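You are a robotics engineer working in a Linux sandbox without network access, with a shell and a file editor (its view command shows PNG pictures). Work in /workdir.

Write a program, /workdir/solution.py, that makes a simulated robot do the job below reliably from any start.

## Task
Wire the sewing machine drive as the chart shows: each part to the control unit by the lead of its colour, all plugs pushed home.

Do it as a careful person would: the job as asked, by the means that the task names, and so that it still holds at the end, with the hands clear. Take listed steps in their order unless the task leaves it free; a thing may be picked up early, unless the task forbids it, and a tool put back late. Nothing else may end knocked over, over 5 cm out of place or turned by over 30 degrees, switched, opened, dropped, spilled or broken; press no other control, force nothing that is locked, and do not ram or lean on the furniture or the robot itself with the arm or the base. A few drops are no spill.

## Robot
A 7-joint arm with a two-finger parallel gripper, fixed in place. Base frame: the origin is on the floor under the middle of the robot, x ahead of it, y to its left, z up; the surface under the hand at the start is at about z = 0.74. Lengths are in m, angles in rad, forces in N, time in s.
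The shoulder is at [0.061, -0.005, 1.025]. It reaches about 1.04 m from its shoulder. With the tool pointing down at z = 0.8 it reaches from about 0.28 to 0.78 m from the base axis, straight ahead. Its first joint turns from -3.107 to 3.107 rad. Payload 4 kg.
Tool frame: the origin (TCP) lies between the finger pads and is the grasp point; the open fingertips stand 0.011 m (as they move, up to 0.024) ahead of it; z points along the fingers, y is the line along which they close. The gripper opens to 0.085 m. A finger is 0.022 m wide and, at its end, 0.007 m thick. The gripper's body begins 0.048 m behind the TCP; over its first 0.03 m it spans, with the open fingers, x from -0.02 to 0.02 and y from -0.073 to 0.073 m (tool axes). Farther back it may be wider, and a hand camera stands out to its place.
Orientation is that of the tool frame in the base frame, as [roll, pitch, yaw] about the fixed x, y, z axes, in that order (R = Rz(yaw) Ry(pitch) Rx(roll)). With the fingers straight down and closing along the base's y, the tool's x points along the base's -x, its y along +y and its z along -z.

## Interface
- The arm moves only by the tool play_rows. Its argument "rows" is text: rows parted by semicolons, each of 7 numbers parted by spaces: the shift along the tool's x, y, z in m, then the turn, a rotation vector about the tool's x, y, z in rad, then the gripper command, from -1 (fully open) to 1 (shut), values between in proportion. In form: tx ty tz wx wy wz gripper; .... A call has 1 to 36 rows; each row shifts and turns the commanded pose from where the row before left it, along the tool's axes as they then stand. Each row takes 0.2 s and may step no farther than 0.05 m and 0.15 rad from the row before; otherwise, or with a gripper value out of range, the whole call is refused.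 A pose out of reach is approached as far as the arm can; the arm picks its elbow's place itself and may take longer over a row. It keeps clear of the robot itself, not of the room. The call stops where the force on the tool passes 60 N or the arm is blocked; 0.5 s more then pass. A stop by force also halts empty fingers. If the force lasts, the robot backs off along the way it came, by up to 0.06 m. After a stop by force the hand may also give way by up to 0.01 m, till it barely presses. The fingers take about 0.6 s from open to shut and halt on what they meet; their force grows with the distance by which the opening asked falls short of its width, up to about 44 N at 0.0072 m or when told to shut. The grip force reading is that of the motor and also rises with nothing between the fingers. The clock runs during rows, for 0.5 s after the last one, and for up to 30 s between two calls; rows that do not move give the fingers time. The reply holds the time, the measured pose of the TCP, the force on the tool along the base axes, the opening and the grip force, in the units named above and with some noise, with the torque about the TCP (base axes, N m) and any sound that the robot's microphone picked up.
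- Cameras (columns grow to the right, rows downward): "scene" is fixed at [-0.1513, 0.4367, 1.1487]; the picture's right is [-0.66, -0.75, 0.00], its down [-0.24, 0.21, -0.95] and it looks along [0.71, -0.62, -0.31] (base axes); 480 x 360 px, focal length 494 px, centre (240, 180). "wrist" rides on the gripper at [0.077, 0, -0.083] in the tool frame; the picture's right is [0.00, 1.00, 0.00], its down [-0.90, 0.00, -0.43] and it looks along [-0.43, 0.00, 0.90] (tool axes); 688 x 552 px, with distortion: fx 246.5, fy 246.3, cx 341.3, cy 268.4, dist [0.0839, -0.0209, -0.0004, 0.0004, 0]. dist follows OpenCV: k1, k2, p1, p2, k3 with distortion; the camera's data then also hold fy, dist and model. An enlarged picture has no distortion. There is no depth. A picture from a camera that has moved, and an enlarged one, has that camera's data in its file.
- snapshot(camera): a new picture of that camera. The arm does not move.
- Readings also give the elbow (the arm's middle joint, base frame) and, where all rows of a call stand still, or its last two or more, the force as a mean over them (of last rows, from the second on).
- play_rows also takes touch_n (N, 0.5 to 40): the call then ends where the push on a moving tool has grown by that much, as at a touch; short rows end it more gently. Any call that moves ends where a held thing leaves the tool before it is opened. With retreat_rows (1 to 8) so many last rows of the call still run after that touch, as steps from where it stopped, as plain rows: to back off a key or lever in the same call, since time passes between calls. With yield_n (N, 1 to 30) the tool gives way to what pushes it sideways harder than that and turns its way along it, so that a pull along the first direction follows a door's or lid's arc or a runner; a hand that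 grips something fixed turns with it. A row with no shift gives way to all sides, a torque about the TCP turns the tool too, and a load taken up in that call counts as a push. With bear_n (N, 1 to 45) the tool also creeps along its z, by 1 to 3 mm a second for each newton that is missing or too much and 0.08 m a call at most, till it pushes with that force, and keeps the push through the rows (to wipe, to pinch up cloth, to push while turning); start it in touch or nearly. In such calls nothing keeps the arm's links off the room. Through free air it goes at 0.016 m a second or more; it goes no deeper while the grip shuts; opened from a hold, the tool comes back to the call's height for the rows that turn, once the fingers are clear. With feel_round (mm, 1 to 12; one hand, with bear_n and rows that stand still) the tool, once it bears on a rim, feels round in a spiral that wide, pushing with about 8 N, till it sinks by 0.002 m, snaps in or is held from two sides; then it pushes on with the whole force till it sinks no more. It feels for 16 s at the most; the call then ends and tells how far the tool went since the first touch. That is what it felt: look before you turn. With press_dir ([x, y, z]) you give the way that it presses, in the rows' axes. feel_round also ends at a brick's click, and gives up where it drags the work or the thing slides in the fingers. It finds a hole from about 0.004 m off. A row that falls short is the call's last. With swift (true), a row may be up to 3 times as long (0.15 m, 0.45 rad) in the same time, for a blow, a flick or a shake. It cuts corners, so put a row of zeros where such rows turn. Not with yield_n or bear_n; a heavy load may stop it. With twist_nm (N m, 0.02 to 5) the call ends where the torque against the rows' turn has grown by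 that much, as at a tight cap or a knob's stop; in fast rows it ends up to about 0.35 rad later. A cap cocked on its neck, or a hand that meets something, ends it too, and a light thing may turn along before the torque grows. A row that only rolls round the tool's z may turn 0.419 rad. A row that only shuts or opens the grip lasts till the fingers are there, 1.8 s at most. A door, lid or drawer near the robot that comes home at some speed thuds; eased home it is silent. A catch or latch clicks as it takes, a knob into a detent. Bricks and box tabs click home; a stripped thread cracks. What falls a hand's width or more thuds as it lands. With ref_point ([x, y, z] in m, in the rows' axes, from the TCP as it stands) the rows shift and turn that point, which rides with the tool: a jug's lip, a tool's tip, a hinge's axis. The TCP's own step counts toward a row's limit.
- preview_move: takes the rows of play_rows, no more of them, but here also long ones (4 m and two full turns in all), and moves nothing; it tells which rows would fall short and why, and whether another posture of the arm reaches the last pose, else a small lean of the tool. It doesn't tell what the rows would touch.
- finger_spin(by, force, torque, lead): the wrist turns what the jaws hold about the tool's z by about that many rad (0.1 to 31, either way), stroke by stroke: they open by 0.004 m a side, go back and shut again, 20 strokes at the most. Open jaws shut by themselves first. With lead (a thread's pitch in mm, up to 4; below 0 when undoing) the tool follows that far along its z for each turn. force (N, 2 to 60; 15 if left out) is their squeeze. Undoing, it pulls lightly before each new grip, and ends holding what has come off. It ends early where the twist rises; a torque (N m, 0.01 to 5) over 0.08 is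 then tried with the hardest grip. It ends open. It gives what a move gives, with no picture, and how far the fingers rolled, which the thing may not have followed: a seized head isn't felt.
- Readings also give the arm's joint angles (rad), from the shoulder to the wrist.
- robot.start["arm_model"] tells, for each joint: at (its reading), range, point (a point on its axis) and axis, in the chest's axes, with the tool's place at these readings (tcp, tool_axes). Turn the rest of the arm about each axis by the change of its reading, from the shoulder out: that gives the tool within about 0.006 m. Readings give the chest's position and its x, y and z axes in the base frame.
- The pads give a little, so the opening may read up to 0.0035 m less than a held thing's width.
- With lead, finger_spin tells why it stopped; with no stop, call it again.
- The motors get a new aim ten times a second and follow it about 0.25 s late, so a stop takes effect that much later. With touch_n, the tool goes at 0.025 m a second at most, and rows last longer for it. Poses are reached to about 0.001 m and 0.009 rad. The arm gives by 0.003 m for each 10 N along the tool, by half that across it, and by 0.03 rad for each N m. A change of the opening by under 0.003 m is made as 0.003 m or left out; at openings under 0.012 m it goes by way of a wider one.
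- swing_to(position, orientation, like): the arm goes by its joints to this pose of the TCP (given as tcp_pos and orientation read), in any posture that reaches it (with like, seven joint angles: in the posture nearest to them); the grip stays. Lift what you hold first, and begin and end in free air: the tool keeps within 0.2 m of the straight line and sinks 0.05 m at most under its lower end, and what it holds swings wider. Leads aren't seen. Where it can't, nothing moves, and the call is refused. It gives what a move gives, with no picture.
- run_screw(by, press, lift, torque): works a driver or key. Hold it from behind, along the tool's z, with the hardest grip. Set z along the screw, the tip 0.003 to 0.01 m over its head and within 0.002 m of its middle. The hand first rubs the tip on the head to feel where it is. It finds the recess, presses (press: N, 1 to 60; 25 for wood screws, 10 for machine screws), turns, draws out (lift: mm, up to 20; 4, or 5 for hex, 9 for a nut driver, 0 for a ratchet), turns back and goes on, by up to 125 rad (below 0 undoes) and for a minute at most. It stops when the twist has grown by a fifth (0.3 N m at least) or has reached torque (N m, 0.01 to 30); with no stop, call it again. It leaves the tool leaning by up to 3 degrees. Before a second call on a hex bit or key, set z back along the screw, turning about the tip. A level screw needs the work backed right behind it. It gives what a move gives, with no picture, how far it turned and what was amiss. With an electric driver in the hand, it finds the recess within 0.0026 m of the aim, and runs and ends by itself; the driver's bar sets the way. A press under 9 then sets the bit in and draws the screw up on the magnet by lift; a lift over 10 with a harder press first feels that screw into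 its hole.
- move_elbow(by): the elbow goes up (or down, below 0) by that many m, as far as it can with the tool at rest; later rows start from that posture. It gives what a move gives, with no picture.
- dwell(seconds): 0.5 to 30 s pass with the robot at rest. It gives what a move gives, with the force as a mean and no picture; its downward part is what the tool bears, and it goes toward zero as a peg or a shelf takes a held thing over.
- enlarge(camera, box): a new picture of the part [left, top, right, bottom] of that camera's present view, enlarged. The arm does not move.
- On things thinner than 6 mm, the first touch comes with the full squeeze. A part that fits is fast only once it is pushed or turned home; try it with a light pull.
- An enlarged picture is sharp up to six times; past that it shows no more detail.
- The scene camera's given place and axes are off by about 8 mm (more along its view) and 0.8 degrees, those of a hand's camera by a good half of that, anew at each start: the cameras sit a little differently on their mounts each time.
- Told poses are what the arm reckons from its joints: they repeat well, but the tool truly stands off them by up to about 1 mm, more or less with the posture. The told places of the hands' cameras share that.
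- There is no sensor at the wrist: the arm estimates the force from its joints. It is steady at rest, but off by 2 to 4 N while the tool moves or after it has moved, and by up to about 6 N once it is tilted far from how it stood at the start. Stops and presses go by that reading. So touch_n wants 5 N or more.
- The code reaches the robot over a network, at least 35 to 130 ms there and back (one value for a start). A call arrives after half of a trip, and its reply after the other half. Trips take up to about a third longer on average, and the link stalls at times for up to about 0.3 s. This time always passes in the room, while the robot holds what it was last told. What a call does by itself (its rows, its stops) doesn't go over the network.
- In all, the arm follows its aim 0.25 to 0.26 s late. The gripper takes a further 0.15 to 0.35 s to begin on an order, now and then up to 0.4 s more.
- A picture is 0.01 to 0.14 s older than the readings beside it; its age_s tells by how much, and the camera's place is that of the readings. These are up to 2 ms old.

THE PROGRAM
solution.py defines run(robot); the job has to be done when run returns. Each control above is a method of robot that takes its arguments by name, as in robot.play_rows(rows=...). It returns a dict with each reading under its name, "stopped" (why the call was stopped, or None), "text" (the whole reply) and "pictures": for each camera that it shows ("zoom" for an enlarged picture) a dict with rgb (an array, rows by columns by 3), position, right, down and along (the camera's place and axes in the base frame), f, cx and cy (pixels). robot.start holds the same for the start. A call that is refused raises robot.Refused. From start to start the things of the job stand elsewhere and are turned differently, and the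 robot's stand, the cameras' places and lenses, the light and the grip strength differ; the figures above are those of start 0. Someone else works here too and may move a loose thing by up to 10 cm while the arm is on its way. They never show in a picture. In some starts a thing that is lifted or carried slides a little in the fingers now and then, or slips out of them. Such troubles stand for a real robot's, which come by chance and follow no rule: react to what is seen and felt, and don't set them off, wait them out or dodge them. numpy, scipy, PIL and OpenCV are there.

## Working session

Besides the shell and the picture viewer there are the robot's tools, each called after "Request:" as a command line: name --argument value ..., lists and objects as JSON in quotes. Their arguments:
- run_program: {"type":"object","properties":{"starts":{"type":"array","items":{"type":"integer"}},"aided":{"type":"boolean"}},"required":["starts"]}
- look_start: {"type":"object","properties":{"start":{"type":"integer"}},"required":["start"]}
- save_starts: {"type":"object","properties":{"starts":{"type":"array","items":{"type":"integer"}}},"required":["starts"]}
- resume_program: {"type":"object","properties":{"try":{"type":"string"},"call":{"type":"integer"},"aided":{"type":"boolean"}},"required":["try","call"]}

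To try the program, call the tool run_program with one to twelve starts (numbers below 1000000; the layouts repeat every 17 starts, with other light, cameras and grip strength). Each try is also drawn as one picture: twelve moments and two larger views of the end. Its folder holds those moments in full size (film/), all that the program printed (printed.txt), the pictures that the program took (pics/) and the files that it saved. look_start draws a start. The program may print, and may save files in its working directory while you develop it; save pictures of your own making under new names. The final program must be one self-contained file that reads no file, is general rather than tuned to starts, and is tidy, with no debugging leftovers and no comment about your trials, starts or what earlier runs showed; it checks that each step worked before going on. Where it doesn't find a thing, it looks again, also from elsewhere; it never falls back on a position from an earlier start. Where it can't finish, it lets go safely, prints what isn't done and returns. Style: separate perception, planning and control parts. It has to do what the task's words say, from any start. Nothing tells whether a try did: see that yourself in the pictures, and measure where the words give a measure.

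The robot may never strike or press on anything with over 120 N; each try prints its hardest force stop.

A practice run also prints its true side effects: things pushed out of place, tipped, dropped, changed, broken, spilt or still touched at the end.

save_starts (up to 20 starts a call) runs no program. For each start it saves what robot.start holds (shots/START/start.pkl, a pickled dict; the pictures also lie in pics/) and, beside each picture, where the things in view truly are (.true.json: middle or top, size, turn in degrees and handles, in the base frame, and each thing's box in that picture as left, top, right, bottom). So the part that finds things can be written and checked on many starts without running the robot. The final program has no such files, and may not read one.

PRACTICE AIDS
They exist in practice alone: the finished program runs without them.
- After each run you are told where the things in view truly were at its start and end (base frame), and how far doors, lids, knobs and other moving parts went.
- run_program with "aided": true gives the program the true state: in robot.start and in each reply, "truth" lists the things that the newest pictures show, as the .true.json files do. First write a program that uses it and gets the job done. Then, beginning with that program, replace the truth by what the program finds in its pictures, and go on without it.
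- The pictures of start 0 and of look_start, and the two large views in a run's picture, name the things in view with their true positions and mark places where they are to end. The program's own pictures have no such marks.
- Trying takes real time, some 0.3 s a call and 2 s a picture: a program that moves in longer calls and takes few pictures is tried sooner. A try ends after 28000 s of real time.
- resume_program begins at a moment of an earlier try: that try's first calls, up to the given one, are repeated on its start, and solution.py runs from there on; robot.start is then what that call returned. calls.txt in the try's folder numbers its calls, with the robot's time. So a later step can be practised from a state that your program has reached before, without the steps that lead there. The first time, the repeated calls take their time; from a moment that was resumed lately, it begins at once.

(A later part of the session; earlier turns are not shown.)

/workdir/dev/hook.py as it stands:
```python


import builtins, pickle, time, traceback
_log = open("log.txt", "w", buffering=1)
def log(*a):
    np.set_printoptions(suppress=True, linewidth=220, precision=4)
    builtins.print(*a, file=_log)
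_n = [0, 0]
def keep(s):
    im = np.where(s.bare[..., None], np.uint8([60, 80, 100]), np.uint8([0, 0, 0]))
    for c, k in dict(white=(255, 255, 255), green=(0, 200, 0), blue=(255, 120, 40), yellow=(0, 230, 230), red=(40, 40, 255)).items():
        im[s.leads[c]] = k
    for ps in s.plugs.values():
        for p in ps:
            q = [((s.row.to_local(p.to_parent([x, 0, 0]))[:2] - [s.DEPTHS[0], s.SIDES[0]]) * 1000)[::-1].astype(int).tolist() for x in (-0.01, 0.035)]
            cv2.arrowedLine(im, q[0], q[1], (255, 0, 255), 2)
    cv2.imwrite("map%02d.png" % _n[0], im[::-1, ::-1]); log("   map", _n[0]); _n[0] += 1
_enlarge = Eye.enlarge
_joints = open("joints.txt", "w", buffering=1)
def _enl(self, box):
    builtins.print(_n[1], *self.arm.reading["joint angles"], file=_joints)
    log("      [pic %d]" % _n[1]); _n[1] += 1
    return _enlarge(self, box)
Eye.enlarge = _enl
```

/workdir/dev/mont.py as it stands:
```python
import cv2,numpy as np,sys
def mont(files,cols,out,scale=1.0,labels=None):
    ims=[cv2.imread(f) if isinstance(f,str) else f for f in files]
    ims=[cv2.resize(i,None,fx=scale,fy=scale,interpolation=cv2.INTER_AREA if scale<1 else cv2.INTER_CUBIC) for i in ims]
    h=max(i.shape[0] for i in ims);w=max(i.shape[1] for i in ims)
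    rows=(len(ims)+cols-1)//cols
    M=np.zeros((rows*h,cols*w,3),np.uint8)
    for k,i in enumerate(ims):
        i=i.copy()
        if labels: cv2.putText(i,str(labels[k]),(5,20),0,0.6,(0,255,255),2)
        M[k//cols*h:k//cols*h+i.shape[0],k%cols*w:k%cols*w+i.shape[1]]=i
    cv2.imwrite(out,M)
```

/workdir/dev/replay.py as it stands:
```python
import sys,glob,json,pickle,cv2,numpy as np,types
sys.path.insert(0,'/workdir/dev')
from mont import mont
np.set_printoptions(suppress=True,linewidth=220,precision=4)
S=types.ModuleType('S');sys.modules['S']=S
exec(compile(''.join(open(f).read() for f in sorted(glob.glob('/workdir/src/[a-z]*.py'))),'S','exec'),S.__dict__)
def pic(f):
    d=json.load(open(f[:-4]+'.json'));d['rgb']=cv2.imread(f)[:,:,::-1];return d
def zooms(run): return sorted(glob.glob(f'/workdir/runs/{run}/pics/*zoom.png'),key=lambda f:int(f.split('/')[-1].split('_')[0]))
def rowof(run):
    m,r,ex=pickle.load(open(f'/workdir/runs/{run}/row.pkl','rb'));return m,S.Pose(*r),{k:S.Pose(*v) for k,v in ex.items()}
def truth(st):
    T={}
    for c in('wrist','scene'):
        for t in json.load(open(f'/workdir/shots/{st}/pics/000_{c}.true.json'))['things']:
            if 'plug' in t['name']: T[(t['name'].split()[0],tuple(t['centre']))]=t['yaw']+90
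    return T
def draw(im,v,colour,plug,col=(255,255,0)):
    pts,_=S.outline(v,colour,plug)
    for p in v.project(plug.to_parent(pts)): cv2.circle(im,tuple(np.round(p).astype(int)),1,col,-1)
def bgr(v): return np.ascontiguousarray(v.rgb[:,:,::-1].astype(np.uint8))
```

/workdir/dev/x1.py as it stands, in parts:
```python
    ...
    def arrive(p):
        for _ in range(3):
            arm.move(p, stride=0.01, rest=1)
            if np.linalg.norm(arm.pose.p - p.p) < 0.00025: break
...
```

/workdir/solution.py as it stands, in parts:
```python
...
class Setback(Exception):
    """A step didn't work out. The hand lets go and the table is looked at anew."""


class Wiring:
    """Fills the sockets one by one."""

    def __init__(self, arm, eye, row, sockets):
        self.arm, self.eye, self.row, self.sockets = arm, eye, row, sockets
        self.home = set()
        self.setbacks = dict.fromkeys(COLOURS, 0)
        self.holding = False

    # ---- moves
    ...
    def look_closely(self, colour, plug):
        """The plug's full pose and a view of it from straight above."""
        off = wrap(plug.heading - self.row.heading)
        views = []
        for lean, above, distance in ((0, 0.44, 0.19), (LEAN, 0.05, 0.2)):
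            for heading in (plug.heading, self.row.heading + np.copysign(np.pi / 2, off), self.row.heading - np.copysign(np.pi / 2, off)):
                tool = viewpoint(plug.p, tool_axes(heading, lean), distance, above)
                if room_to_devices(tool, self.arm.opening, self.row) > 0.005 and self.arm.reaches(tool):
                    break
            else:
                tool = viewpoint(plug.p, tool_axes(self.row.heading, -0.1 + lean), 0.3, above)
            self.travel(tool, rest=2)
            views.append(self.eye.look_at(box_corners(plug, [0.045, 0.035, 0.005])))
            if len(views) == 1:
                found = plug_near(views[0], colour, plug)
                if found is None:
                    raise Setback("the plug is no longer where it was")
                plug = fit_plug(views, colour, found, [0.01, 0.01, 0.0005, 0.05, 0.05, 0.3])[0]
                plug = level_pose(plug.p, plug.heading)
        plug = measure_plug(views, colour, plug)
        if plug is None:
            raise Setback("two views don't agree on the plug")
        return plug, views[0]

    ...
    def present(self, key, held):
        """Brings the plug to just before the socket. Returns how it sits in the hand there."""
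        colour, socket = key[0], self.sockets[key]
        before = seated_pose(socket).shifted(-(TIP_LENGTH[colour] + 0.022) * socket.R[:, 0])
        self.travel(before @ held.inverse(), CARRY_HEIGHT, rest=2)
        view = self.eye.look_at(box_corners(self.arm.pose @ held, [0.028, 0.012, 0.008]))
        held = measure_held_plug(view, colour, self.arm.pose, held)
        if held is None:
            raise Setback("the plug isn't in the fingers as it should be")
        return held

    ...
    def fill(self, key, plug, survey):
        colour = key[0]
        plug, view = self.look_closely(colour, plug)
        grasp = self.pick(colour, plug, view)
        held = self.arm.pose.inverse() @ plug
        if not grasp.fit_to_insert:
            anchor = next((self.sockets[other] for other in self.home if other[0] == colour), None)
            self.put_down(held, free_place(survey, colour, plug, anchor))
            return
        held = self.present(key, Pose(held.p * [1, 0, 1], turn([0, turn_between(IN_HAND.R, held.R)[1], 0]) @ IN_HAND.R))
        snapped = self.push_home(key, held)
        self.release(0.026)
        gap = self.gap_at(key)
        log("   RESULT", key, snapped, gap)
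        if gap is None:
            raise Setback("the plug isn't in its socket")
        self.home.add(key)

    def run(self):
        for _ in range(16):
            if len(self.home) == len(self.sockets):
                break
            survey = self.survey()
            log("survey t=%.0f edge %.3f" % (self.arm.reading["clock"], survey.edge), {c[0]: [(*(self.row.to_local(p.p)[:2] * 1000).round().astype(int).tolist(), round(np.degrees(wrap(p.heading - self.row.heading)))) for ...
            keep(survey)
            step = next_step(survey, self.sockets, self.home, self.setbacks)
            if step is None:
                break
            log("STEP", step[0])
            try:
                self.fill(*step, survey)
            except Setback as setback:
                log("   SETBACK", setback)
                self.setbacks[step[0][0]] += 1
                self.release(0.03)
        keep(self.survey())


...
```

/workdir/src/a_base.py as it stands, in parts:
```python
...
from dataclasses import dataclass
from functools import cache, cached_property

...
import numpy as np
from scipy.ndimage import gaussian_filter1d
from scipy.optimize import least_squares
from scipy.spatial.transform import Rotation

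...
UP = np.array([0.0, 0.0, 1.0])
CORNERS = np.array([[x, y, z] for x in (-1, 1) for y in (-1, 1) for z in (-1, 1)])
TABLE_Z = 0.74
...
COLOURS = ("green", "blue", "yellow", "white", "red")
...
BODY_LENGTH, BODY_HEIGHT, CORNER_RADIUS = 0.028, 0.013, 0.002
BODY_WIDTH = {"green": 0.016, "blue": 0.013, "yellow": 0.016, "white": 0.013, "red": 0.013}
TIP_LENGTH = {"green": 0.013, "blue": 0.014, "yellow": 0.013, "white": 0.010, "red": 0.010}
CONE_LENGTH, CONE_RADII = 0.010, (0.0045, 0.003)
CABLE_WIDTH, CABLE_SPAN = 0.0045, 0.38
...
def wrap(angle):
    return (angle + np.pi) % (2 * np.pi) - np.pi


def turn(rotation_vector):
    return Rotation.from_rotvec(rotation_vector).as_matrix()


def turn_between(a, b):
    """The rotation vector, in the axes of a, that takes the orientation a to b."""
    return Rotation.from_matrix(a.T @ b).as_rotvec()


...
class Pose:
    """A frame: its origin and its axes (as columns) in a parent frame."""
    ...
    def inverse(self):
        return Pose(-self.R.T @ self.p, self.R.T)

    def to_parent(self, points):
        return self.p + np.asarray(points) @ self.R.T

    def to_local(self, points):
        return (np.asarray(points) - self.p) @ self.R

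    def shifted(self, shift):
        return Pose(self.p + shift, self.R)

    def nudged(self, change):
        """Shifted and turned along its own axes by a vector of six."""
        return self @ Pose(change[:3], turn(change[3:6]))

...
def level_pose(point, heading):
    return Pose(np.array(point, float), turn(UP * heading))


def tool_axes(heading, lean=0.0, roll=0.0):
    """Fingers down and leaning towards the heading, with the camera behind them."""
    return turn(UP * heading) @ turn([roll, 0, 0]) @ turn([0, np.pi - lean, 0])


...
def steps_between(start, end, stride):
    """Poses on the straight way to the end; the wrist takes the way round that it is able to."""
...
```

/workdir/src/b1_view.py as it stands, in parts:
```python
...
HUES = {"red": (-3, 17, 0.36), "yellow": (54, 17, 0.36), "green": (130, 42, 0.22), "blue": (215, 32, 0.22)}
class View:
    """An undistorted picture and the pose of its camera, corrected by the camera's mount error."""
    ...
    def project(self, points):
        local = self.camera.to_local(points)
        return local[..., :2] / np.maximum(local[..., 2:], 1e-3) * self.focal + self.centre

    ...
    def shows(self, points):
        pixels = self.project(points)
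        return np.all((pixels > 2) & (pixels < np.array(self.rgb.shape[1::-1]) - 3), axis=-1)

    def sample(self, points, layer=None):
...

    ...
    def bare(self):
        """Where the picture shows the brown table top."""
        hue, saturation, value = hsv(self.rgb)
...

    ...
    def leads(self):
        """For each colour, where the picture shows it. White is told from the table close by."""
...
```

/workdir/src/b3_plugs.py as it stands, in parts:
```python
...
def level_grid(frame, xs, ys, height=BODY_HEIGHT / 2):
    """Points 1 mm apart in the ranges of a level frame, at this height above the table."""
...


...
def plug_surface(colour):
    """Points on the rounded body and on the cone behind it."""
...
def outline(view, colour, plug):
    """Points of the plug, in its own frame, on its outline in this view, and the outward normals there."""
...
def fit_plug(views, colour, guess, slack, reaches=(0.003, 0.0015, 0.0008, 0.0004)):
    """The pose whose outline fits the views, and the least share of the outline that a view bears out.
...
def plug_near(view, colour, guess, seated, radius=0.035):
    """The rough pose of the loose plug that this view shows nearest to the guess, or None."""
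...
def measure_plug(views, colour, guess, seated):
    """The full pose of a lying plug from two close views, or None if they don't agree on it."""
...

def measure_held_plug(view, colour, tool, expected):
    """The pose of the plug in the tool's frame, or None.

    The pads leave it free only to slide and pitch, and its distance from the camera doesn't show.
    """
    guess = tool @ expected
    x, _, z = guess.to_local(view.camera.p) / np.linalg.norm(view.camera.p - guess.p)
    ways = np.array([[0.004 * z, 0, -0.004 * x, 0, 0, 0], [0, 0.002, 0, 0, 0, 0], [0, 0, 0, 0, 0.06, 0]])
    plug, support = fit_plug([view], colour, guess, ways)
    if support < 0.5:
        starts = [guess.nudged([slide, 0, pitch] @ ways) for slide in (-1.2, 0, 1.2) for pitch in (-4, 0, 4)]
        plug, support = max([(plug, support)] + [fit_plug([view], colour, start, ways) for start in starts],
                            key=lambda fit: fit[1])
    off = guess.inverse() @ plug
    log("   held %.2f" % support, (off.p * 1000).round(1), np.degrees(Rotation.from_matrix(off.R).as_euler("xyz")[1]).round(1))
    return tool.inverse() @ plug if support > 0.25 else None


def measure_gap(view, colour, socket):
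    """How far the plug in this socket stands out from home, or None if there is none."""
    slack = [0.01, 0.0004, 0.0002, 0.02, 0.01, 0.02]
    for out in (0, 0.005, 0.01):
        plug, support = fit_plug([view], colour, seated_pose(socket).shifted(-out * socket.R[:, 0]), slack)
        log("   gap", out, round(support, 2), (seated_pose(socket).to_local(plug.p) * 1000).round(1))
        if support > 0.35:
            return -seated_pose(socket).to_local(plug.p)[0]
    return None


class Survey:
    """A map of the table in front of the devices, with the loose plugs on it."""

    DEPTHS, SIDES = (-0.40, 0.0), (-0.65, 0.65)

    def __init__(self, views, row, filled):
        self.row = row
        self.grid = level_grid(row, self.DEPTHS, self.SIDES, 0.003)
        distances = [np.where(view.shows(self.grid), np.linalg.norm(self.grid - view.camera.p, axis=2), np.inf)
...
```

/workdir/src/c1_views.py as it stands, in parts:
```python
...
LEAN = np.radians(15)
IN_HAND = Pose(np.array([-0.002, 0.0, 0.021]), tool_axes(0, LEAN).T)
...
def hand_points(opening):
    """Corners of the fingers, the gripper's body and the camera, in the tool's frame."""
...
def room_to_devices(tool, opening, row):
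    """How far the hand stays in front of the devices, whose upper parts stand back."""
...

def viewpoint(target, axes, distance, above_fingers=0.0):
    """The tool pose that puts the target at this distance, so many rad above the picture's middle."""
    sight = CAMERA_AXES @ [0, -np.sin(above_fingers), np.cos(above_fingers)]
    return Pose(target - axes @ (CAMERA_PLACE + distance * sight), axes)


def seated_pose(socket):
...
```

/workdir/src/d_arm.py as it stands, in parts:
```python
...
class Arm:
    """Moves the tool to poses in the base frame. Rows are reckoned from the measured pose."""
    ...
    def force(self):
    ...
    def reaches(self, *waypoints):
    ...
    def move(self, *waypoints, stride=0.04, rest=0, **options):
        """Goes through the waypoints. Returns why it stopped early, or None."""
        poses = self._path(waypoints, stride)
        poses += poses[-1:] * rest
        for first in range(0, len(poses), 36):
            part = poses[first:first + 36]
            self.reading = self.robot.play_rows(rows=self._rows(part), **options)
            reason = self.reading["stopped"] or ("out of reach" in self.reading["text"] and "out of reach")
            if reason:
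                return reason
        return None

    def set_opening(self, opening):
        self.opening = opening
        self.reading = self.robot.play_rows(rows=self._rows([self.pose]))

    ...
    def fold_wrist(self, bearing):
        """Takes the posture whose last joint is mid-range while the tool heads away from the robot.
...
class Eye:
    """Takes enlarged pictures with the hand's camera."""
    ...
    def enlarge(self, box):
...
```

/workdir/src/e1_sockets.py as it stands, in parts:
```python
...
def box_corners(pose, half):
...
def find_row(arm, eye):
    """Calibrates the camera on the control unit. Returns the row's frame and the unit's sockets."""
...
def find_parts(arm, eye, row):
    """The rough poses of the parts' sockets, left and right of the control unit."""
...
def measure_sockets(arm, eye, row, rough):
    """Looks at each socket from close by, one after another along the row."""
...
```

View /workdir/dev/m1.png

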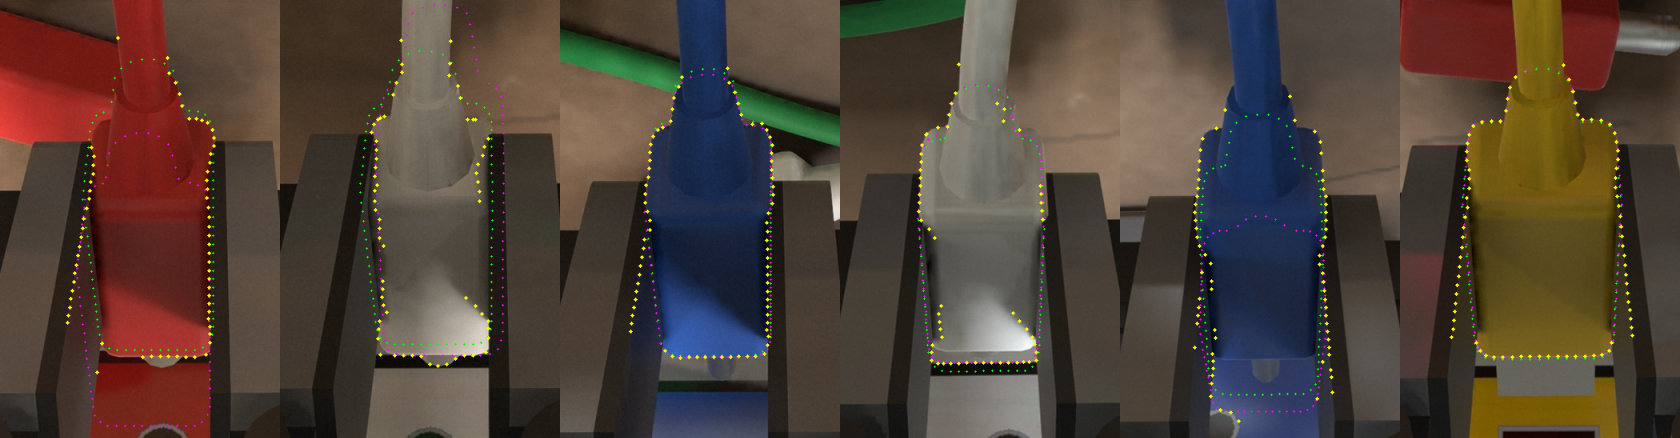

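```bash
cd /workdir && python - <<'E'
s=open('src/b3_plugs.py').read()
a=s.index("def measure_held_plug("); b=s.index("def measure_gap(")
s=s[:a]+'''def held_edges(view, colour, plug):
    """Groups of edges that show between the fingers: points in the plug's frame, normals in the picture."""
    points, normals = outline(view, colour, plug)
    on_cone = points[:, 0] < -BODY_LENGTH / 2 - 0.001
    groups = [(points[part], normals[part]) for part in (
        normals[:, 1] > 0.5, (normals[:, 1] < -0.5) & ~on_cone, on_cone & (np.abs(normals[:, 1]) < 0.5))]
    angles = np.radians(np.linspace(25, 155, 12))
    rim = np.stack([np.zeros(12), np.cos(angles), np.sin(angles)], 1) * CONE_RADII[1] - [BODY_LENGTH / 2 + CONE_LENGTH, 0, 0]
    along = np.gradient(view.project(plug.to_parent(rim)), axis=0)
    return groups + [(rim, along[:, ::-1] * [1, -1] / np.linalg.norm(along, axis=1, keepdims=True))]


def measure_held_plug(view, colour, tool, expected):
    """The pose of the plug in the tool's frame, or None.

    The pads leave it free only to slide and pitch, and its distance from the camera doesn't show.
    Its colour is of little use in the shade of the fingers, so plain edges are matched.
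    """
    guess = tool @ expected
    x, _, z = guess.to_local(view.camera.p) / np.linalg.norm(view.camera.p - guess.p)
    slides, sides, pitches = (grid.ravel() for grid in np.meshgrid(
        np.arange(-60, 61) * 0.00012, np.arange(-2, 3) * 0.00025, np.radians(np.arange(-20, 21))))
    shifts = np.stack([z * slides, sides, -x * slides], 1)
    turns = Rotation.from_rotvec(pitches[:, None] * [0, 1, 0]).as_matrix()
    shade = np.log(view.rgb + 15)
    right, down = (gaussian_filter(shade, (2, 2, 0), order=order) for order in ((0, 1, 0), (1, 0, 0)))
    moments = np.dstack([(a * b).sum(2) for a, b in ((right, right), (right, down), (down, down))])
    faint = 4 * np.median(moments[..., 0] + moments[..., 2]) + 1e-5
    scores = []
    for points, normals in held_edges(view, colour, guess):
        if len(points):
            seen = view.sample(guess.to_parent(np.einsum("nij,pj->npi", turns, points) + shifts[:, None]), moments)
            across = np.abs((seen * np.stack([normals[:, 0] ** 2, 2 * normals.prod(1), normals[:, 1] ** 2], 1)).sum(2))
            total = seen[..., 0] + seen[..., 2]
            scores.append(((across / (total + faint)) ** 2 * (across / (across + 30 * faint)) ** 0.25).mean(1))
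    score = np.mean(scores, 0) - 10 * np.abs(slides) - 0.3 * np.abs(pitches)
    best = score.argmax()
    log("   held %.2f" % score[best], np.array(scores)[:, best].round(2), "slide %.1f side %.1f pitch %.0f" % (slides[best] * 1000, sides[best] * 1000, np.degrees(pitches[best])))
    return expected @ Pose(shifts[best], turns[best]) if score[best] > 0.3 else None


'''+s[b:]
open('src/b3_plugs.py','w').write(s)
s=open('src/a_base.py').read().replace("import gaussian_filter1d","import gaussian_filter, gaussian_filter1d");open('src/a_base.py','w').write(s)
E
cat > dev/t8.py <<'E'
from replay import *
import time
S.log=print
ims=[]
for run,L in [('017_start0',[('red',32,0,1.2),('white',54,0,1.2),('green',65,0,0),('blue',71,0,5.5),('blue',78,-9,0),('white',90,0,-3)]),('017_start13',[('white',27,0,2.5),('red',33,-9,1.3),('blue',60,0,1.8),('yellow',66,0,4),('yellow',73,0,0.6),('white',90,0,1.4)])]:
    Z=zooms(run); m,row,so=rowof(run)
    for c,i,dx,dz in L:
        v=S.View(pic(Z[i]),m); tool=v.told@S.Pose(S.CAMERA_PLACE,S.Rotation.from_matrix(S.CAMERA_AXES).as_matrix()).inverse()
        e=S.IN_HAND.nudged(np.array([-dx,0,-dz,0,0,0])/1e3); t=time.time()
        h=S.measure_held_plug(v,c,tool,e)
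        im=bgr(v)
        if h:
            for pts,_ in S.held_edges(v,c,tool@h):
                for p in v.project((tool@h).to_parent(pts)): cv2.circle(im,tuple(np.round(p).astype(int)),2,(255,0,255),-1)
        ims.append(im[:,190:500])
print(time.time()-t)
mont(ims,6,'dev/m1.png',0.75)
E
python dev/t8.py
```

```text
   held 0.69 [0.76 0.83 0.65 0.56] slide 0.8 side 0.2 pitch 0
   held 0.52 [0.84 0.46 0.71 0.09] slide 1.2 side 0.2 pitch 0
   held 0.24 [0.01 0.63 0.22 0.41] slide 0.6 side 0.5 pitch 14
   held 0.65 [0.8  0.76 0.75 0.34] slide 0.4 side 0.0 pitch 1
   held 0.65 [0.81 0.87 0.83 0.11] slide -0.1 side 0.2 pitch 0
   held 0.54 [0.85 0.49 0.77 0.1 ] slide 0.6 side 0.2 pitch 0
   held 0.48 [0.76 0.56 0.61 0.13] slide -1.7 side 0.2 pitch 3
   held 0.70 [0.84 0.92 0.94 0.12] slide 0.7 side 0.0 pitch 0
   held 0.59 [0.55 0.81 0.89 0.29] slide -4.2 side 0.0 pitch 0
   held 0.70 [0.75 0.76 0.78 0.55] slide -0.6 side 0.2 pitch 1
   held 0.74 [0.86 0.86 0.86 0.4 ] slide -0.2 side 0.0 pitch 0
   held 0.56 [0.78 0.69 0.91 0.02] slide -2.5 side 0.0 pitch -2
0.1731581687927246
```

View /workdir/dev/m1.png

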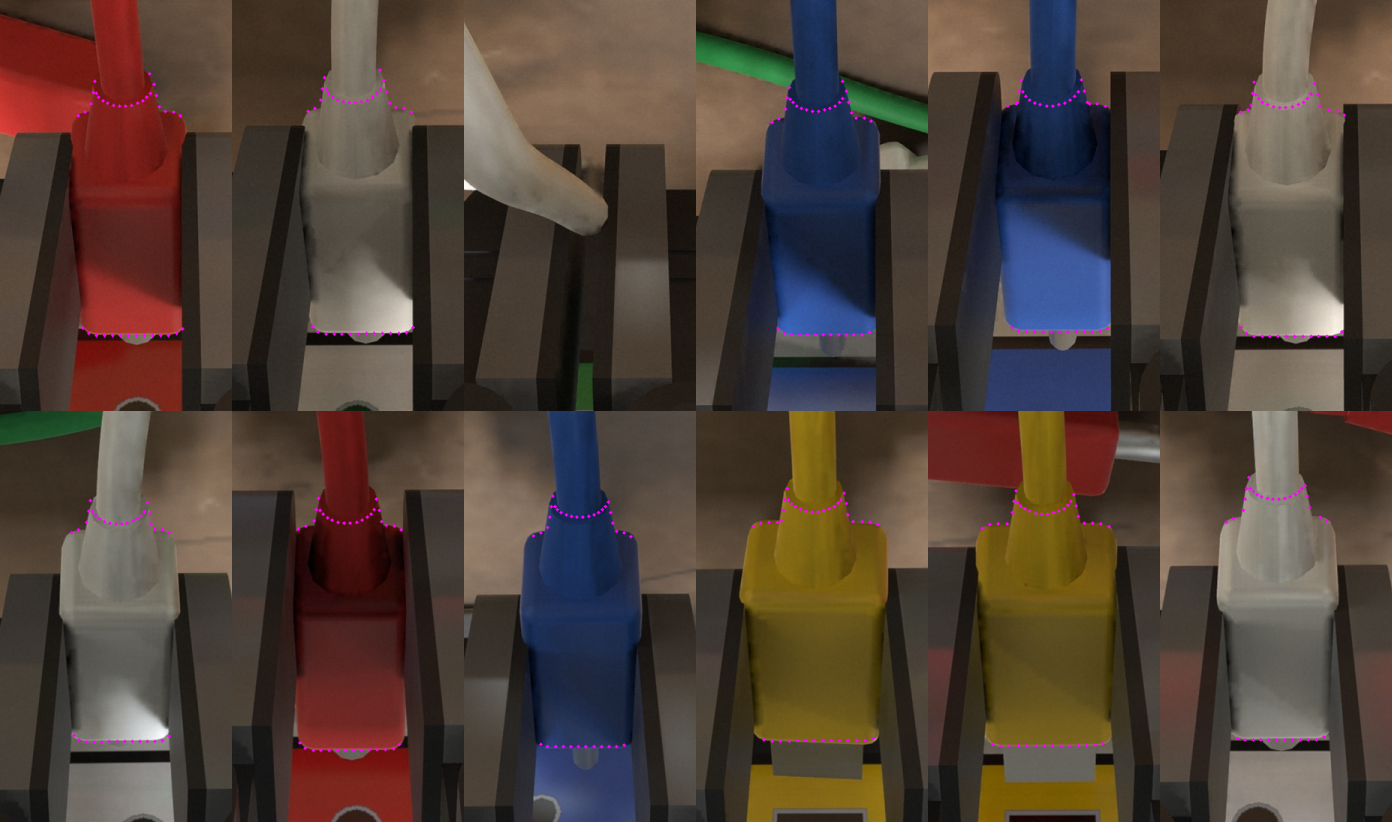

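```bash
cd /workdir && python - <<'E'
s=open('src/b3_plugs.py').read()
s=s.replace("* CONE_RADII[1] - [BODY_LENGTH / 2 + CONE_LENGTH, 0, 0]","* CONE_RADII[1] - [0.0247, 0, 0]")
a=s.index("class Survey:")
s=s[:a]+'''def cable_spots(view, colour, around):
    """Poses along the straight stretches of this cable near a place, headed about like that place."""
    grid = level_grid(around, (-0.035, 0.035), (-0.035, 0.035), CABLE_WIDTH / 2)[::2, ::2].reshape(-1, 3)
    centres = grid[view.sample(grid, view.leads[colour]) * view.shows(grid) > 0.5]
    headings = around.heading + np.radians(np.arange(-90, 90, 7.5))
    axes = Rotation.from_rotvec(headings[:, None] * UP).as_matrix()

    def along(side):
        offsets = np.einsum("hij,pj->hpi", axes, [[x, side, 0] for x in np.linspace(-0.012, 0.012, 9)])
        return view.sample(centres[:, None, None] + offsets, view.leads[colour]).mean(-1)

    spots = []
    if len(centres):
        likeness = (along(-0.001) + along(0.001) - along(-0.0045) - along(0.0045)) / 2
        while likeness.max() > 0.7:
            place, way = np.unravel_index(likeness.argmax(), likeness.shape)
            spots.append(level_pose(centres[place], headings[way]))
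            likeness[np.linalg.norm(centres - centres[place], axis=1) < 0.006] = 0
    return spots


'''+s[a:]
s+='''
    def cable(self, colour, start):
        """Places on the table that this lead covers, headed away from the start, and how far along it they lie."""
        on_table = self.row.to_local(self.grid)[..., 0] > self.edge + 0.008
        _, parts, stats, _ = cv2.connectedComponentsWithStats((self.leads[colour] & on_table).astype(np.uint8))
        covered = (parts > 0) & (stats[parts, cv2.CC_STAT_AREA] > 90)
        points = np.vstack([start, self.grid[::3, ::3][covered[::3, ::3]][:2000]])
        spans = np.linalg.norm(points[:, None, :2] - points[None, :, :2], axis=2)
        links = np.maximum(minimum_spanning_tree(spans).toarray(), spans * (spans < 0.012))
        lengths, previous = dijkstra(links, directed=False, indices=0, return_predecessors=True)
        previous = np.maximum(previous, 0)
        ways = points - points[previous[previous]]
        return [(level_pose(point, np.arctan2(way[1], way[0])), length)
                for point, way, length in zip(points[1:], ways[1:], lengths[1:]) if length < 1]
'''
open('src/b3_plugs.py','w').write(s)
s=open('src/a_base.py').read().replace("from scipy.spatial.transform","from scipy.sparse.csgraph import dijkstra, minimum_spanning_tree\nfrom scipy.spatial.transform");open('src/a_base.py','w').write(s)

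s=open('src/c1_views.py').read()
s=s.replace('''def viewpoint(''','''def meets_plugs(tool, opening, seated):
    """Whether the fingers or their knuckles would touch one of the plugs in the sockets."""
    spine = np.arange(-0.035, 0.02, 0.006)[:, None] * [1, 0, 0]
    x, y, z = tool.to_local(np.reshape([plug.to_parent(spine) for plug in seated], (-1, 3))).T
    reach = opening / 2 + np.interp(-z, [-0.024, -0.008, 0.02, 0.048], [0.007, 0.013, 0.027, 0.045])
    return np.any((np.abs(x) < 0.021) & (np.abs(y) < reach + 0.009) & (z < 0.033))


def viewpoint(''',1)
open('src/c1_views.py','w').write(s)

s=open('src/d_arm.py').read()
s=s.replace('''    def set_opening(''','''    def arrive(self, tool):
        """A short, gentle move that is repeated until the tool stands just there."""
        for _ in range(3):
            reason = self.move(tool, stride=0.01, rest=1, touch_n=12)
            if reason or np.linalg.norm(self.pose.p - tool.p) < 0.0005:
                break
        return reason

    def press(self, way, force, **options):
        """Bears on what lies this way until it gives no more. Tells whether a snap was heard."""
        self.move(self.pose, rest=options.pop("rest", 2), bear_n=force, press_dir=(way @ self.pose.R).tolist(), **options)
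        return "snap" in self.reading["text"]

    def set_opening(''',1)
s=s.replace('''            if reason:
                return reason
        return None''','''            if reason:
                log("     stop:", reason[:150], self.reading["joint angles"] if "reach" in reason else "")
                return reason
        return None''')
open('src/d_arm.py','w').write(s)
E
cat > src/c2_grasp.py <<'E'


def at_height(tool, height):
    """The pose, raised so that the tool stands at least this high above the table."""
    return tool.shifted(UP * max(0, TABLE_Z + height - tool.p[2]))


def survey_viewpoint(row, side):
    return viewpoint(row.to_parent([-0.17, side, 0]), tool_axes(row.heading), 0.34, 0.3)


def clear_route(start, waypoints, opening, row):
    """The way through the waypoints, pushed back wherever the hand would come near the devices."""
    poses = [start]
    for waypoint in waypoints:
        poses += steps_between(poses[-1], waypoint, 0.03)
    ends = [(room_to_devices(pose, opening, row), pose) for pose in (start, poses[-1])]
    route = []
    for pose in poses[1:]:
        wanted = min(0.02, *(room + 0.3 * np.linalg.norm(pose.p - end.p) for room, end in ends))
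        route.append(pose.shifted(row.R[:, 0] * min(0, room_to_devices(pose, opening, row) - wanted)))
    return route


def on_leash(route, anchor, span):
    """The route, lowered or drawn in wherever the cable behind the hand wouldn't reach from the anchor."""
    def tail(tool):
        return (tool @ IN_HAND).to_parent([-0.045, 0, 0]) - anchor.to_parent([-0.045, 0, 0])

    span = max(span, *(np.linalg.norm(tail(end)[:2]) + 0.004 for end in (route[0], route[-1])))
    leashed = []
    for tool in route:
        reach = tail(tool)
        flat = min(np.linalg.norm(reach[:2]), span - 0.004)
        allowed = np.append(reach[:2] * flat / np.linalg.norm(reach[:2]), min(reach[2], np.sqrt(span ** 2 - flat ** 2)))
        leashed.append(tool.shifted(allowed - reach))
    return leashed


# --------------------------------------------------------------------------------------------
# Planning: grips, and what to do next
# --------------------------------------------------------------------------------------------

@dataclass
class Grasp:
    thing: Pose
    tool: Pose
    opening: float
    cost: float
    fit_to_insert: bool


def obstruction(view, colour, plug=None):
    """How much each pixel is in the fingers' way: plugs more than cables, and most what lies on this plug."""
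    layer = np.max([1 - view.bare, *view.leads.values()], 0)
    size = int(0.0075 * view.focal / (view.camera.p[2] - TABLE_Z))
    own = np.zeros(layer.shape, np.uint8)
    if plug is not None:
        tip = CORNERS * [TIP_LENGTH[colour] / 2, 0.006, 0.005] + [(BODY_LENGTH + TIP_LENGTH[colour]) / 2, 0, 0]
        for part in (*plug_surface(colour), tip):
            pixels = view.project(plug.to_parent(part * [1, 1.15, 1]))
            cv2.fillConvexPoly(own, cv2.convexHull(pixels.astype(np.int32)), 1)
    layer = layer * (1 - own)
    thick = cv2.morphologyEx(layer, cv2.MORPH_OPEN, cv2.getStructuringElement(cv2.MORPH_ELLIPSE, (size, size)))
    thick = cv2.dilate(thick, np.ones((size // 3, size // 3), np.uint8)) * layer
    foreign = np.max([view.leads[other] for other in HUES if other != colour], 0)
    return layer + 4 * thick, 4 * foreign * own


def grasps_at(thing, width, axes, cost, fit_to_insert, view, obstacles, row, seated):
    """The grips with the fingers so turned that are free of the devices, priced by what lies under them."""
    tool = Pose(thing.p - axes @ IN_HAND.p, axes)
    foot = level_pose(thing.p, thing.heading)
    beside, on_top = obstacles
    for gap, surcharge in ((0.005, 0), (0.0028, 10)):
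        opening = width + 2 * gap
        tool = tool.shifted(UP * max(0, TABLE_Z + 0.001 - tool.to_parent(hand_points(opening))[:, 2].min()))
        if room_to_devices(tool, opening, row) > 0.002 and not meets_plugs(tool, opening, seated):
            strips = [(beside, sorted((side * (width / 2 + 0.001), side * (opening / 2 + 0.008)))) for side in (-1, 1)]
            clutter = sum(view.sample(level_grid(foot, (-0.013, 0.0135), sides, thing.p[2] - TABLE_Z), layer).sum()
                          for layer, sides in strips + [(on_top, (-width / 2, width / 2))])
            yield Grasp(thing, tool, opening, cost + surcharge + clutter, fit_to_insert)


def plug_grasps(view, colour, plug, row, seated):
    """Ways to grip the plug. Only some of them let the hand put it into a socket."""
    on_side = abs(plug.R[2, 1]) > 0.7 and BODY_WIDTH[colour] > BODY_HEIGHT
    width = BODY_HEIGHT if on_side else BODY_WIDTH[colour]
    pitch = np.clip(-np.arcsin(plug.R[2, 0]), -0.25, 0.25)
    obstacles = obstruction(view, colour, plug)
    grasps = []
    for about, lean, roll in product((0, np.pi), (LEAN, 0), np.radians([0, -11, 11, -22, 22])):
        axes = tool_axes(plug.heading + about, lean - pitch * np.cos(about), roll)
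        for shift in np.array([0, -3, -6, -9, -13, -17, 5, 10, 15]) / 1000:
            direct = about == 0 and lean == LEAN and -0.0095 < shift <= 0 and abs(roll) < 0.25 and not on_side
            cost = 1500 * abs(shift) + 100 * abs(roll) + (0 if direct else 110 + 5 * about)
            spot = plug.shifted(shift * plug.R[:, 0])
            grasps += grasps_at(spot, width, axes, cost, direct, view, obstacles, row, seated)
    return grasps


def cable_grasps(view, colour, around, row, seated):
    """Ways to grip the cable near a place."""
    obstacles = obstruction(view, colour)
    grasps = []
    for spot, about, roll in product(cable_spots(view, colour, around), (0, np.pi), np.radians([0, -20, 20])):
        cost = 1000 * np.linalg.norm(spot.p - around.p) + 100 * abs(roll) + 5 * about
        axes = tool_axes(spot.heading + about, 0, roll)
        grasps += grasps_at(spot, CABLE_WIDTH + 0.003, axes, cost, False, view, obstacles, row, seated)
    return grasps


def free_place(survey, plug, anchor, span, least_move=0.04):
    """A pose near by where the plug can lie with room for the fingers on both sides."""
    room = cv2.distanceTransform(survey.bare.astype(np.uint8), cv2.DIST_L2, 5) / 1000
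    depth, side, _ = np.moveaxis(survey.row.to_local(survey.grid), -1, 0)
    away = np.linalg.norm(survey.grid[..., :2] - plug.p[:2], axis=2)
    cost = (away + 6 * np.clip(0.035 - room, 0, None) + 3 * np.clip(least_move - away, 0, None)
            + 3 * np.clip(depth + 0.1, 0, None) + 3 * np.clip(survey.edge + 0.1 - depth, 0, None)
            + 3 * np.clip(np.abs(side) - 0.36, 0, None))
    if anchor is not None:
        cost += 10 * np.clip(np.linalg.norm(survey.grid - anchor.to_parent([-0.045, 0, 0]), axis=2) - span, 0, None)
    place = survey.grid.reshape(-1, 3)[cost.argmin()]
    off = wrap(plug.heading - survey.row.heading)
    return level_pose([*place[:2], TABLE_Z + BODY_HEIGHT / 2], plug.heading - np.clip(off - np.clip(off, -1.6, 1.6), -0.8, 0.8))


def next_step(survey, sockets, filled, setbacks):
    """The socket to fill next, and the plug to take for it if one is in sight.

    A lead that has one end in is finished first. Otherwise the lead nearest to the devices comes
    next, as finished leads would cover it. Its plugs keep their left and right, and so the cable
    keeps its own bend.
    """
    row, steps = survey.row, []
    for colour in COLOURS:
        empty = [key for key in sockets if key[0] == colour and key not in filled]
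        plugs = sorted(survey.plugs[colour], key=lambda plug: -row.to_local(plug.p)[0])
        if not empty:
            continue
        if not plugs:
            steps.append((3 + setbacks[colour], empty[0], None))
            continue
        plug = plugs.pop(setbacks[colour] % len(plugs))
        if plugs:
            left_of_other = -plug.to_local(plugs[0].p)[1]
            key = max(empty, key=lambda key: left_of_other * row.to_local(sockets[key].p)[1])
        else:
            key = min(empty, key=lambda key: np.linalg.norm(sockets[key].p - plug.p))
        steps.append((len(empty) - row.to_local(plug.p)[0] + 0.4 * setbacks[colour], key, plug))
    return min(steps, key=lambda step: step[0])[1:]
E
sed -i 's/^from functools import cache, cached_property/from functools import cache, cached_property\nfrom itertools import product/' src/a_base.py
cat > src/e2_job.py <<'E'


class Setback(Exception):
    """A step didn't work out. The hand lets go and the table is looked at anew."""


class Wiring:
    """Fills the sockets one by one."""

    def __init__(self, arm, eye, row, sockets):
        self.arm, self.eye, self.row, self.sockets = arm, eye, row, sockets
        self.filled = set()
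        self.setbacks = dict.fromkeys(COLOURS, 0)
        self.table = None
        self.held = None

    @property
    def seated(self):
        return [seated_pose(self.sockets[key]) for key in self.filled]

    def anchor(self, colour):
        """The plug of this lead that is in its socket, if any."""
        return next((seated_pose(self.sockets[key]) for key in self.filled if key[0] == colour), None)

    # ---- moves

    def travel(self, tool, height=0.11, rest=1, anchor=None, span=CABLE_SPAN):
        start = self.arm.pose
        route = clear_route(start, [at_height(start, height), at_height(tool, height), tool], self.arm.width, self.row)
        if anchor is not None:
            route = on_leash([start, *route], anchor, span)[1:]
        reason = self.arm.move(*route, rest=rest)
        if reason:
            raise Setback(reason)

    def release(self, opening):
        self.arm.set_opening(opening)
        self.held = None
        self.arm.move(self.arm.pose.shifted(-0.04 * self.arm.pose.R[:, 2]), stride=0.015)

    # ---- looking

    def survey(self):
        sides = [-0.3, 0.0, 0.3]
        if self.row.to_local(self.arm.pose.p)[1] > 0:
            sides.reverse()
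        views = []
        for side in sides:
            self.travel(survey_viewpoint(self.row, side), 0.2)
            views.append(self.eye.enlarge([150, 0, 538, 311]))
        self.table = Survey(views, self.row, {key: self.sockets[key] for key in self.filled})
        log("survey t=%.0f" % self.arm.reading["clock"], *[c[0] + str([(*(self.row.to_local(p.p)[:2] * 1000).round().astype(int).tolist(), round(np.degrees(wrap(p.heading - self.row.heading)))) for p in v]).replace(" ", "") for c, v in self.table.plugs.items() if v])
        keep(self.table)

    def look_at(self, thing, lean, above, half):
        """A close picture of a thing on the table, with the hand headed like it if there is room."""
        across = np.copysign(np.pi / 2, wrap(thing.heading - self.row.heading))
        choices = [viewpoint(thing.p, tool_axes(heading, lean), distance, above) for distance in (0.195, 0.26)
                   for heading in (thing.heading, self.row.heading + across, self.row.heading - across, self.row.heading)]
        for tool in choices + [viewpoint(thing.p, tool_axes(self.row.heading, lean - 0.1), 0.4, above)]:
            if room_to_devices(tool, self.arm.width, self.row) > 0.005 and self.arm.reaches(at_height(tool, 0.11), tool):
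                self.travel(tool, rest=2)
                return self.eye.look_at(box_corners(thing, half))
        raise Setback("no place to look from")

    def look_at_plug(self, colour, plug):
        """The plug's full pose and a view of it from straight above."""
        above = self.look_at(plug, 0, 0.44, [0.05, 0.04, 0.005])
        found = plug_near(above, colour, plug, self.seated)
        if found is None:
            raise Setback("the plug is no longer where it was")
        plug = fit_plug([above], colour, found, [0.01, 0.01, 0.0005, 0.05, 0.05, 0.3])[0]
        plug = level_pose(plug.p, plug.heading)
        return measure_plug([above, self.look_at(plug, LEAN, 0.05, [0.045, 0.035, 0.005])], colour, plug, self.seated), above

    def gap_at(self, key):
        plug = seated_pose(self.sockets[key])
        self.travel(viewpoint(plug.p, tool_axes(plug.heading, 0.1), 0.19, 0.05), 0.1, rest=2)
        return measure_gap(self.eye.look_at(box_corners(plug, [0.035, 0.025, 0.01])), key[0], self.sockets[key])

    def look_in_hand(self, colour):
        """Brings what is known of the held plug up to date."""
        view = self.eye.look_at(box_corners(self.arm.pose @ self.held, [0.028, 0.012, 0.008]))
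        held = measure_held_plug(view, colour, self.arm.pose, self.held)
        if held is None:
            raise Setback("the plug isn't in the fingers as it should be")
        self.held = held

    # ---- handling

    def choose(self, grasps, most_cost):
        """The best grip that the arm can reach, or None."""
        for grasp in sorted(grasps, key=lambda grasp: grasp.cost)[:40]:
            if grasp.cost < most_cost and self.arm.reaches(at_height(grasp.tool, 0.09), grasp.tool):
                return grasp
        return None

    def grip(self, grasp, thing, widths):
        """Comes down by feel and shuts the fingers. A cable under them is passed over."""
        arm = self.arm
        arm.opening = grasp.opening
        self.travel(grasp.tool.shifted(-0.025 * grasp.tool.R[:, 2]), 0.09)
        arm.arrive(grasp.tool.shifted(-0.02 * grasp.tool.R[:, 2]))
        f0 = arm.force
        if arm.move(grasp.tool, stride=0.005, rest=1, touch_n=8):
            arm.move(arm.pose.shifted(UP * (0.001 + 0.0003 * max(0, arm.force[2] - f0[2]))), rest=1)
        log("   grasp cost %.0f direct %s open %.0f" % (grasp.cost, grasp.fit_to_insert, grasp.opening * 1000), (thing.to_local(grasp.thing.p) * 1000).round(), "down", (arm.force - f0).round(), ((arm.pose.p - grasp.tool.p) * 1000).round(1))
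        if arm.pose.p[2] > grasp.tool.p[2] + 0.0065:
            raise Setback("something is in the fingers' way")
        arm.set_opening(0.0)
        if not widths[0] < arm.width < widths[1]:
            raise Setback(f"the fingers closed to {arm.width * 1000:.1f} mm")
        self.held = arm.pose.inverse() @ thing

    def put_down(self, colour, height=0.09, span=CABLE_SPAN, least_move=0.04):
        """Lays what the hand holds in a free place."""
        anchor = self.anchor(colour)
        place = free_place(self.table, self.arm.pose @ self.held, anchor, span - 0.05, least_move)
        off = level_pose(np.zeros(3), (self.arm.pose @ self.held).heading).inverse() @ Pose(np.zeros(3), (self.arm.pose @ self.held).R)
        tool = place @ self.held.inverse()
        log("   put down at", (self.row.to_local(place.p) * 1000).round())
        self.travel(tool.shifted(UP * 0.025), height, anchor=anchor, span=span)
        self.arm.move(tool, stride=0.005, touch_n=6)
        self.release(self.arm.width + 0.008)

    def pull_out(self, colour, around, span):
        """Draws a plug that can't be gripped into the open by its cable."""
        view = self.look_at(around, 0, 0.44, [0.055, 0.055, 0.005])
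        grasp = self.choose(cable_grasps(view, colour, around, self.row, self.seated), 250)
        if grasp is None:
            raise Setback("no way to grip the cable")
        self.grip(grasp, grasp.thing, (0.001, 0.011))
        self.put_down(colour, 0.15, span, 0.08)

    def carry(self, key):
        """Takes the plug to its socket high enough for the cable to pass over the other leads."""
        colour, socket = key[0], self.sockets[key]
        anchor = self.anchor(colour)
        before = seated_pose(socket).shifted(socket.R @ [-0.07, 0, 0.01])
        self.travel(before @ self.held.inverse(), CARRY[anchor is not None], rest=2, anchor=anchor)
        self.look_in_hand(colour)

    def insert(self, key):
        """Feels the plug into its socket and pushes until it snaps. Tells whether it did."""
        arm, socket, tip = self.arm, self.sockets[key], TIP_LENGTH[key[0]]
        goal, way = seated_pose(socket) @ self.held.inverse(), socket.R[:, 0]
        self.travel(goal.shifted(-(tip + 0.015) * way), 0)
        reason = arm.arrive(goal.shifted(-(tip + 0.003) * way))
        if reason:
            raise Setback(reason)
        unloaded = arm.force

        def report(name):
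            log("     " + name, ((arm.pose.p - goal.p) @ socket.R * 1000).round(1), ((arm.force - unloaded) @ socket.R).round(), "SNAP" if "snap" in arm.reading["text"] else "", "t=%.0f" % arm.reading["clock"])

        snapped = arm.press(way, 28, feel_round=4)
        report("feel")
        if not snapped and (arm.pose.p - goal.p) @ way < 0.003 - tip:
            arm.move(arm.pose.shifted(-0.035 * way), stride=0.01)
            raise Setback("the plug didn't find its socket")
        snapped = arm.press(way, 20 if snapped else 40, rest=8) or snapped
        report("press")
        arm.move(arm.pose.shifted(0.0005 * way * ((arm.force - unloaded) @ way)), stride=0.01, rest=1)
        report("eased")
        self.release(0.026)
        return snapped

    def push_from_behind(self, key, gap):
        """Shuts the fingers on the cone, so that they bear on the back of the plug, and pushes."""
        arm, way = self.arm, self.sockets[key].R[:, 0]
        tool = (seated_pose(self.sockets[key]) @ IN_HAND.inverse()).shifted(-(gap + 0.0275) * way - 0.001 * UP)
        arm.opening = 0.024
        self.travel(tool.shifted(-0.025 * tool.R[:, 2]), 0.1)
        if not arm.arrive(tool):
            arm.set_opening(0.0)
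            unloaded = arm.force
            snapped = arm.press(way, 45, rest=12)
            log("     behind", arm.width, ((arm.pose.p - tool.p) @ self.sockets[key].R * 1000).round(1), ((arm.force - unloaded) @ self.sockets[key].R).round(), snapped)
            arm.move(arm.pose.shifted(0.0005 * way * ((arm.force - unloaded) @ way)), stride=0.01, rest=1)
        self.release(0.024)

    # ---- the job

    def secure(self, key, snapped):
        """Makes sure that the plug is home."""
        gap = self.gap_at(key)
        if gap is not None and (gap > 0.0018 or not snapped):
            self.push_from_behind(key, gap)
            gap = self.gap_at(key)
        log("   RESULT", key, snapped, gap and round(gap * 1000, 1))
        if gap is None:
            raise Setback("the plug isn't in its socket")
        self.filled.add(key)

    def fetch_hidden(self, colour):
        anchor = self.anchor(colour)
        start = self.row.p if anchor is None else anchor.to_parent([-0.03, 0, 0])
        spots = [(spot, length) for spot, length in self.table.cable(colour, start)
                 if self.table.edge + 0.03 < self.row.to_local(spot.p)[0] < -0.04]
        if not spots:
            raise Setback("the lead isn't in sight")
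        farthest = max(length for _, length in spots)
        spot, length = min(spots, key=lambda item: abs(item[1] - farthest + 0.04 * (1 + self.setbacks[colour] % 4)))
        self.pull_out(colour, spot, min(CABLE_SPAN, length - 0.05))

    def step(self, key, rough):
        """Fills the socket, or at least brings its plug to where it can be taken. Tells which."""
        colour = key[0]
        if rough is None:
            self.fetch_hidden(colour)
            return False
        plug, view = self.look_at_plug(colour, rough)
        grasp = plug and self.choose(plug_grasps(view, colour, plug, self.row, self.seated), 220)
        if grasp is None:
            back = 0.06 + 0.03 * (self.setbacks[colour] % 3)
            self.pull_out(colour, level_pose(rough.to_parent([-back, 0, 0]), rough.heading), CABLE_SPAN - back)
            return False
        if not grasp.fit_to_insert:
            self.grip(grasp, level_pose(plug.p, plug.heading), (0.003, BODY_WIDTH[colour] + 0.0015))
            self.put_down(colour)
            return False
        self.grip(grasp, plug, (BODY_WIDTH[colour] - 0.002, BODY_WIDTH[colour] + 0.0012))
        self.held = Pose(self.held.p * [1, 0, 1], turn([0, turn_between(IN_HAND.R, self.held.R)[1], 0]) @ IN_HAND.R)
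        self.look_in_hand(colour)
        self.carry(key)
        self.secure(key, self.insert(key))
        return True

    def recover(self, colour):
        if self.held is not None and self.arm.width > 0.003:
            try:
                self.put_down(colour, least_move=0)
                return
            except Setback:
                pass
        self.release(self.arm.width + 0.01)

    def run(self):
        for _ in range(MOST):
            if len(self.filled) == len(self.sockets):
                break
            self.survey()
            key, plug = next_step(self.table, self.sockets, self.filled, self.setbacks)
            log("STEP", key)
            try:
                if not self.step(key, plug):
                    self.setbacks[key[0]] += 0
            except Setback as setback:
                log("   SETBACK", setback)
                self.setbacks[key[0]] += 1
                self.recover(key[0])
        self.survey()


CARRY = (0.22, 0.3)
MOST = 18


def run(robot):
    arm = Arm(robot)
    eye = Eye(arm)
    arm.fold_wrist(0.2)
    row, unit = find_row(arm, eye)
    parts = find_parts(arm, eye, row)
    rough = {(colour, end): socket for end, found in (("unit", unit), ("part", parts)) for colour, socket in found.items()}
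    sockets = measure_sockets(arm, eye, row, rough)
    pickle.dump((eye.mount,(row.p,row.R),{k:(v.p,v.R) for k,v in sockets.items()}),open('row.pkl','wb'))
    log("mount", eye.mount, len(sockets), "sockets")
    wiring = Wiring(arm, eye, row, sockets)
    arm.set_opening(0.03)
    wiring.run()
    print(len(wiring.filled), "home", wiring.setbacks)
E
cat > dev/show.sh <<'E'
#!/bin/bash
awk '/\[pic/{gsub(/ *\[pic /,"[");last=$0;next}{if(last!=""){printf "%s",last;last=""};print}' /workdir/runs/$1/log.txt | sed 's/  */ /g' | cut -c1-230
E
chmod +x dev/show.sh
cat > dev/t9.py <<'E'
from replay import *
import time
S.log=print
run='017_start13'; Z=zooms(run); m,row,so=rowof(run)
for c,i,u,v_,h in [('green',53,-174,-203,112),('red',38,-51,-4,90),('green',83,-125,-148,120),('white',88,-94,6,75),('blue',94,-111,-105,-57)]:
    vs=[S.View(pic(Z[j]),m) for j in (i,i+1)]
    g=S.level_pose(row.to_parent([u/1e3,v_/1e3,0.0065]),row.heading+np.radians(h))
    p=S.plug_near(vs[0],c,g,[])
    f,s=S.fit_plug(vs[:1],c,p,[0.01,0.01,0.0005,0.05,0.05,0.3])
    f=S.measure_plug(vs,c,S.level_pose(f.p,f.heading),[]); t=time.time()
    G=sorted(S.plug_grasps(vs[0],c,f,row,[S.seated_pose(so['red','unit'])]),key=lambda g:g.cost)
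    print(time.time()-t,[(round(g.cost),g.fit_to_insert) for g in G[:5]])
    G=sorted(S.cable_grasps(vs[0],c,S.level_pose(f.to_parent([-0.05,0,0]),f.heading),row,[]),key=lambda g:g.cost)
    print([(round(g.cost),(f.to_local(g.thing.p)*1000).round()) for g in G[:3]])
sv=S.Survey([S.View(pic(Z[j]),m) for j in (75,76,77)],row,{})
t=time.time();C=sv.cable('red',S.seated_pose(so['red','unit']).to_parent([-0.03,0,0]));print(time.time()-t,len(C)); sp,l=max(C,key=lambda x:x[1]);print(row.to_local(sp.p),l,np.degrees(sp.heading-row.heading))
print(S.free_place(sv,sp,None,0.3).p)
E
python dev/t9.py; ./build.sh dev/hook.py
```

```text
   measure green [0.94 0.65 0.94 0.71] [0.5511 0.0822 0.7459] [  0.   -1.5 157.1]
0.09898138046264648 [(99, True), (115, True), (118, True), (118, True), (119, True)]
[(600, array([-25.,  -1.,  -3.])), (611, array([-25.,  -1.,  -3.])), (615, array([-25.,  -1.,  -3.]))]
   measure red [0.96 0.96] [0.4995 0.3108 0.7457] [ -0.7  -0.2 135.3]
0.07233428955078125 [(24, True), (32, True), (35, True), (41, True), (47, True)]
[(47, array([-47.,   1.,  -3.])), (51, array([-55.,   1.,  -3.])), (56, array([-63.,   1.,  -3.]))]
   measure green [0.68 0.57 0.68 0.58] [0.5455 0.1552 0.7452] [ -1.1  -0.4 164.6]
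0.09672284126281738 [(420, True), (421, True), (427, True), (430, True), (440, True)]
[(306, array([-25., -27.,  -3.])), (322, array([-25., -27.,  -3.])), (333, array([-25., -27.,  -3.]))]
   measure white [0.81 0.81] [0.4608 0.2864 0.7463] [  0.2   3.7 119.5]
0.08399415016174316 [(125, np.False_), (125, np.False_), (133, np.False_), (133, np.False_), (135, True)]
[(7, array([-49.,   1.,  -7.])), (17, array([-49.,   1.,  -7.])), (23, array([-49.,   1.,  -7.]))]
   measure blue [0.72 0.62] [0.5277 0.1961 0.7439] [  0.    0.6 -12.4]
0.09016895294189453 [(754, np.False_), (754, np.False_), (770, False), (770, False), (773, np.False_)]
[(907, array([-43.,  -1.,  -2.])), (923, array([-43.,  -1.,  -2.])), (942, array([-43.,  -1.,  -2.]))]
0.021851778030395508 357
[-0.079 -0.161  0.003] 0.31734651102025035 71.56505117707779
[0.4792 0.1656 0.7465]
```

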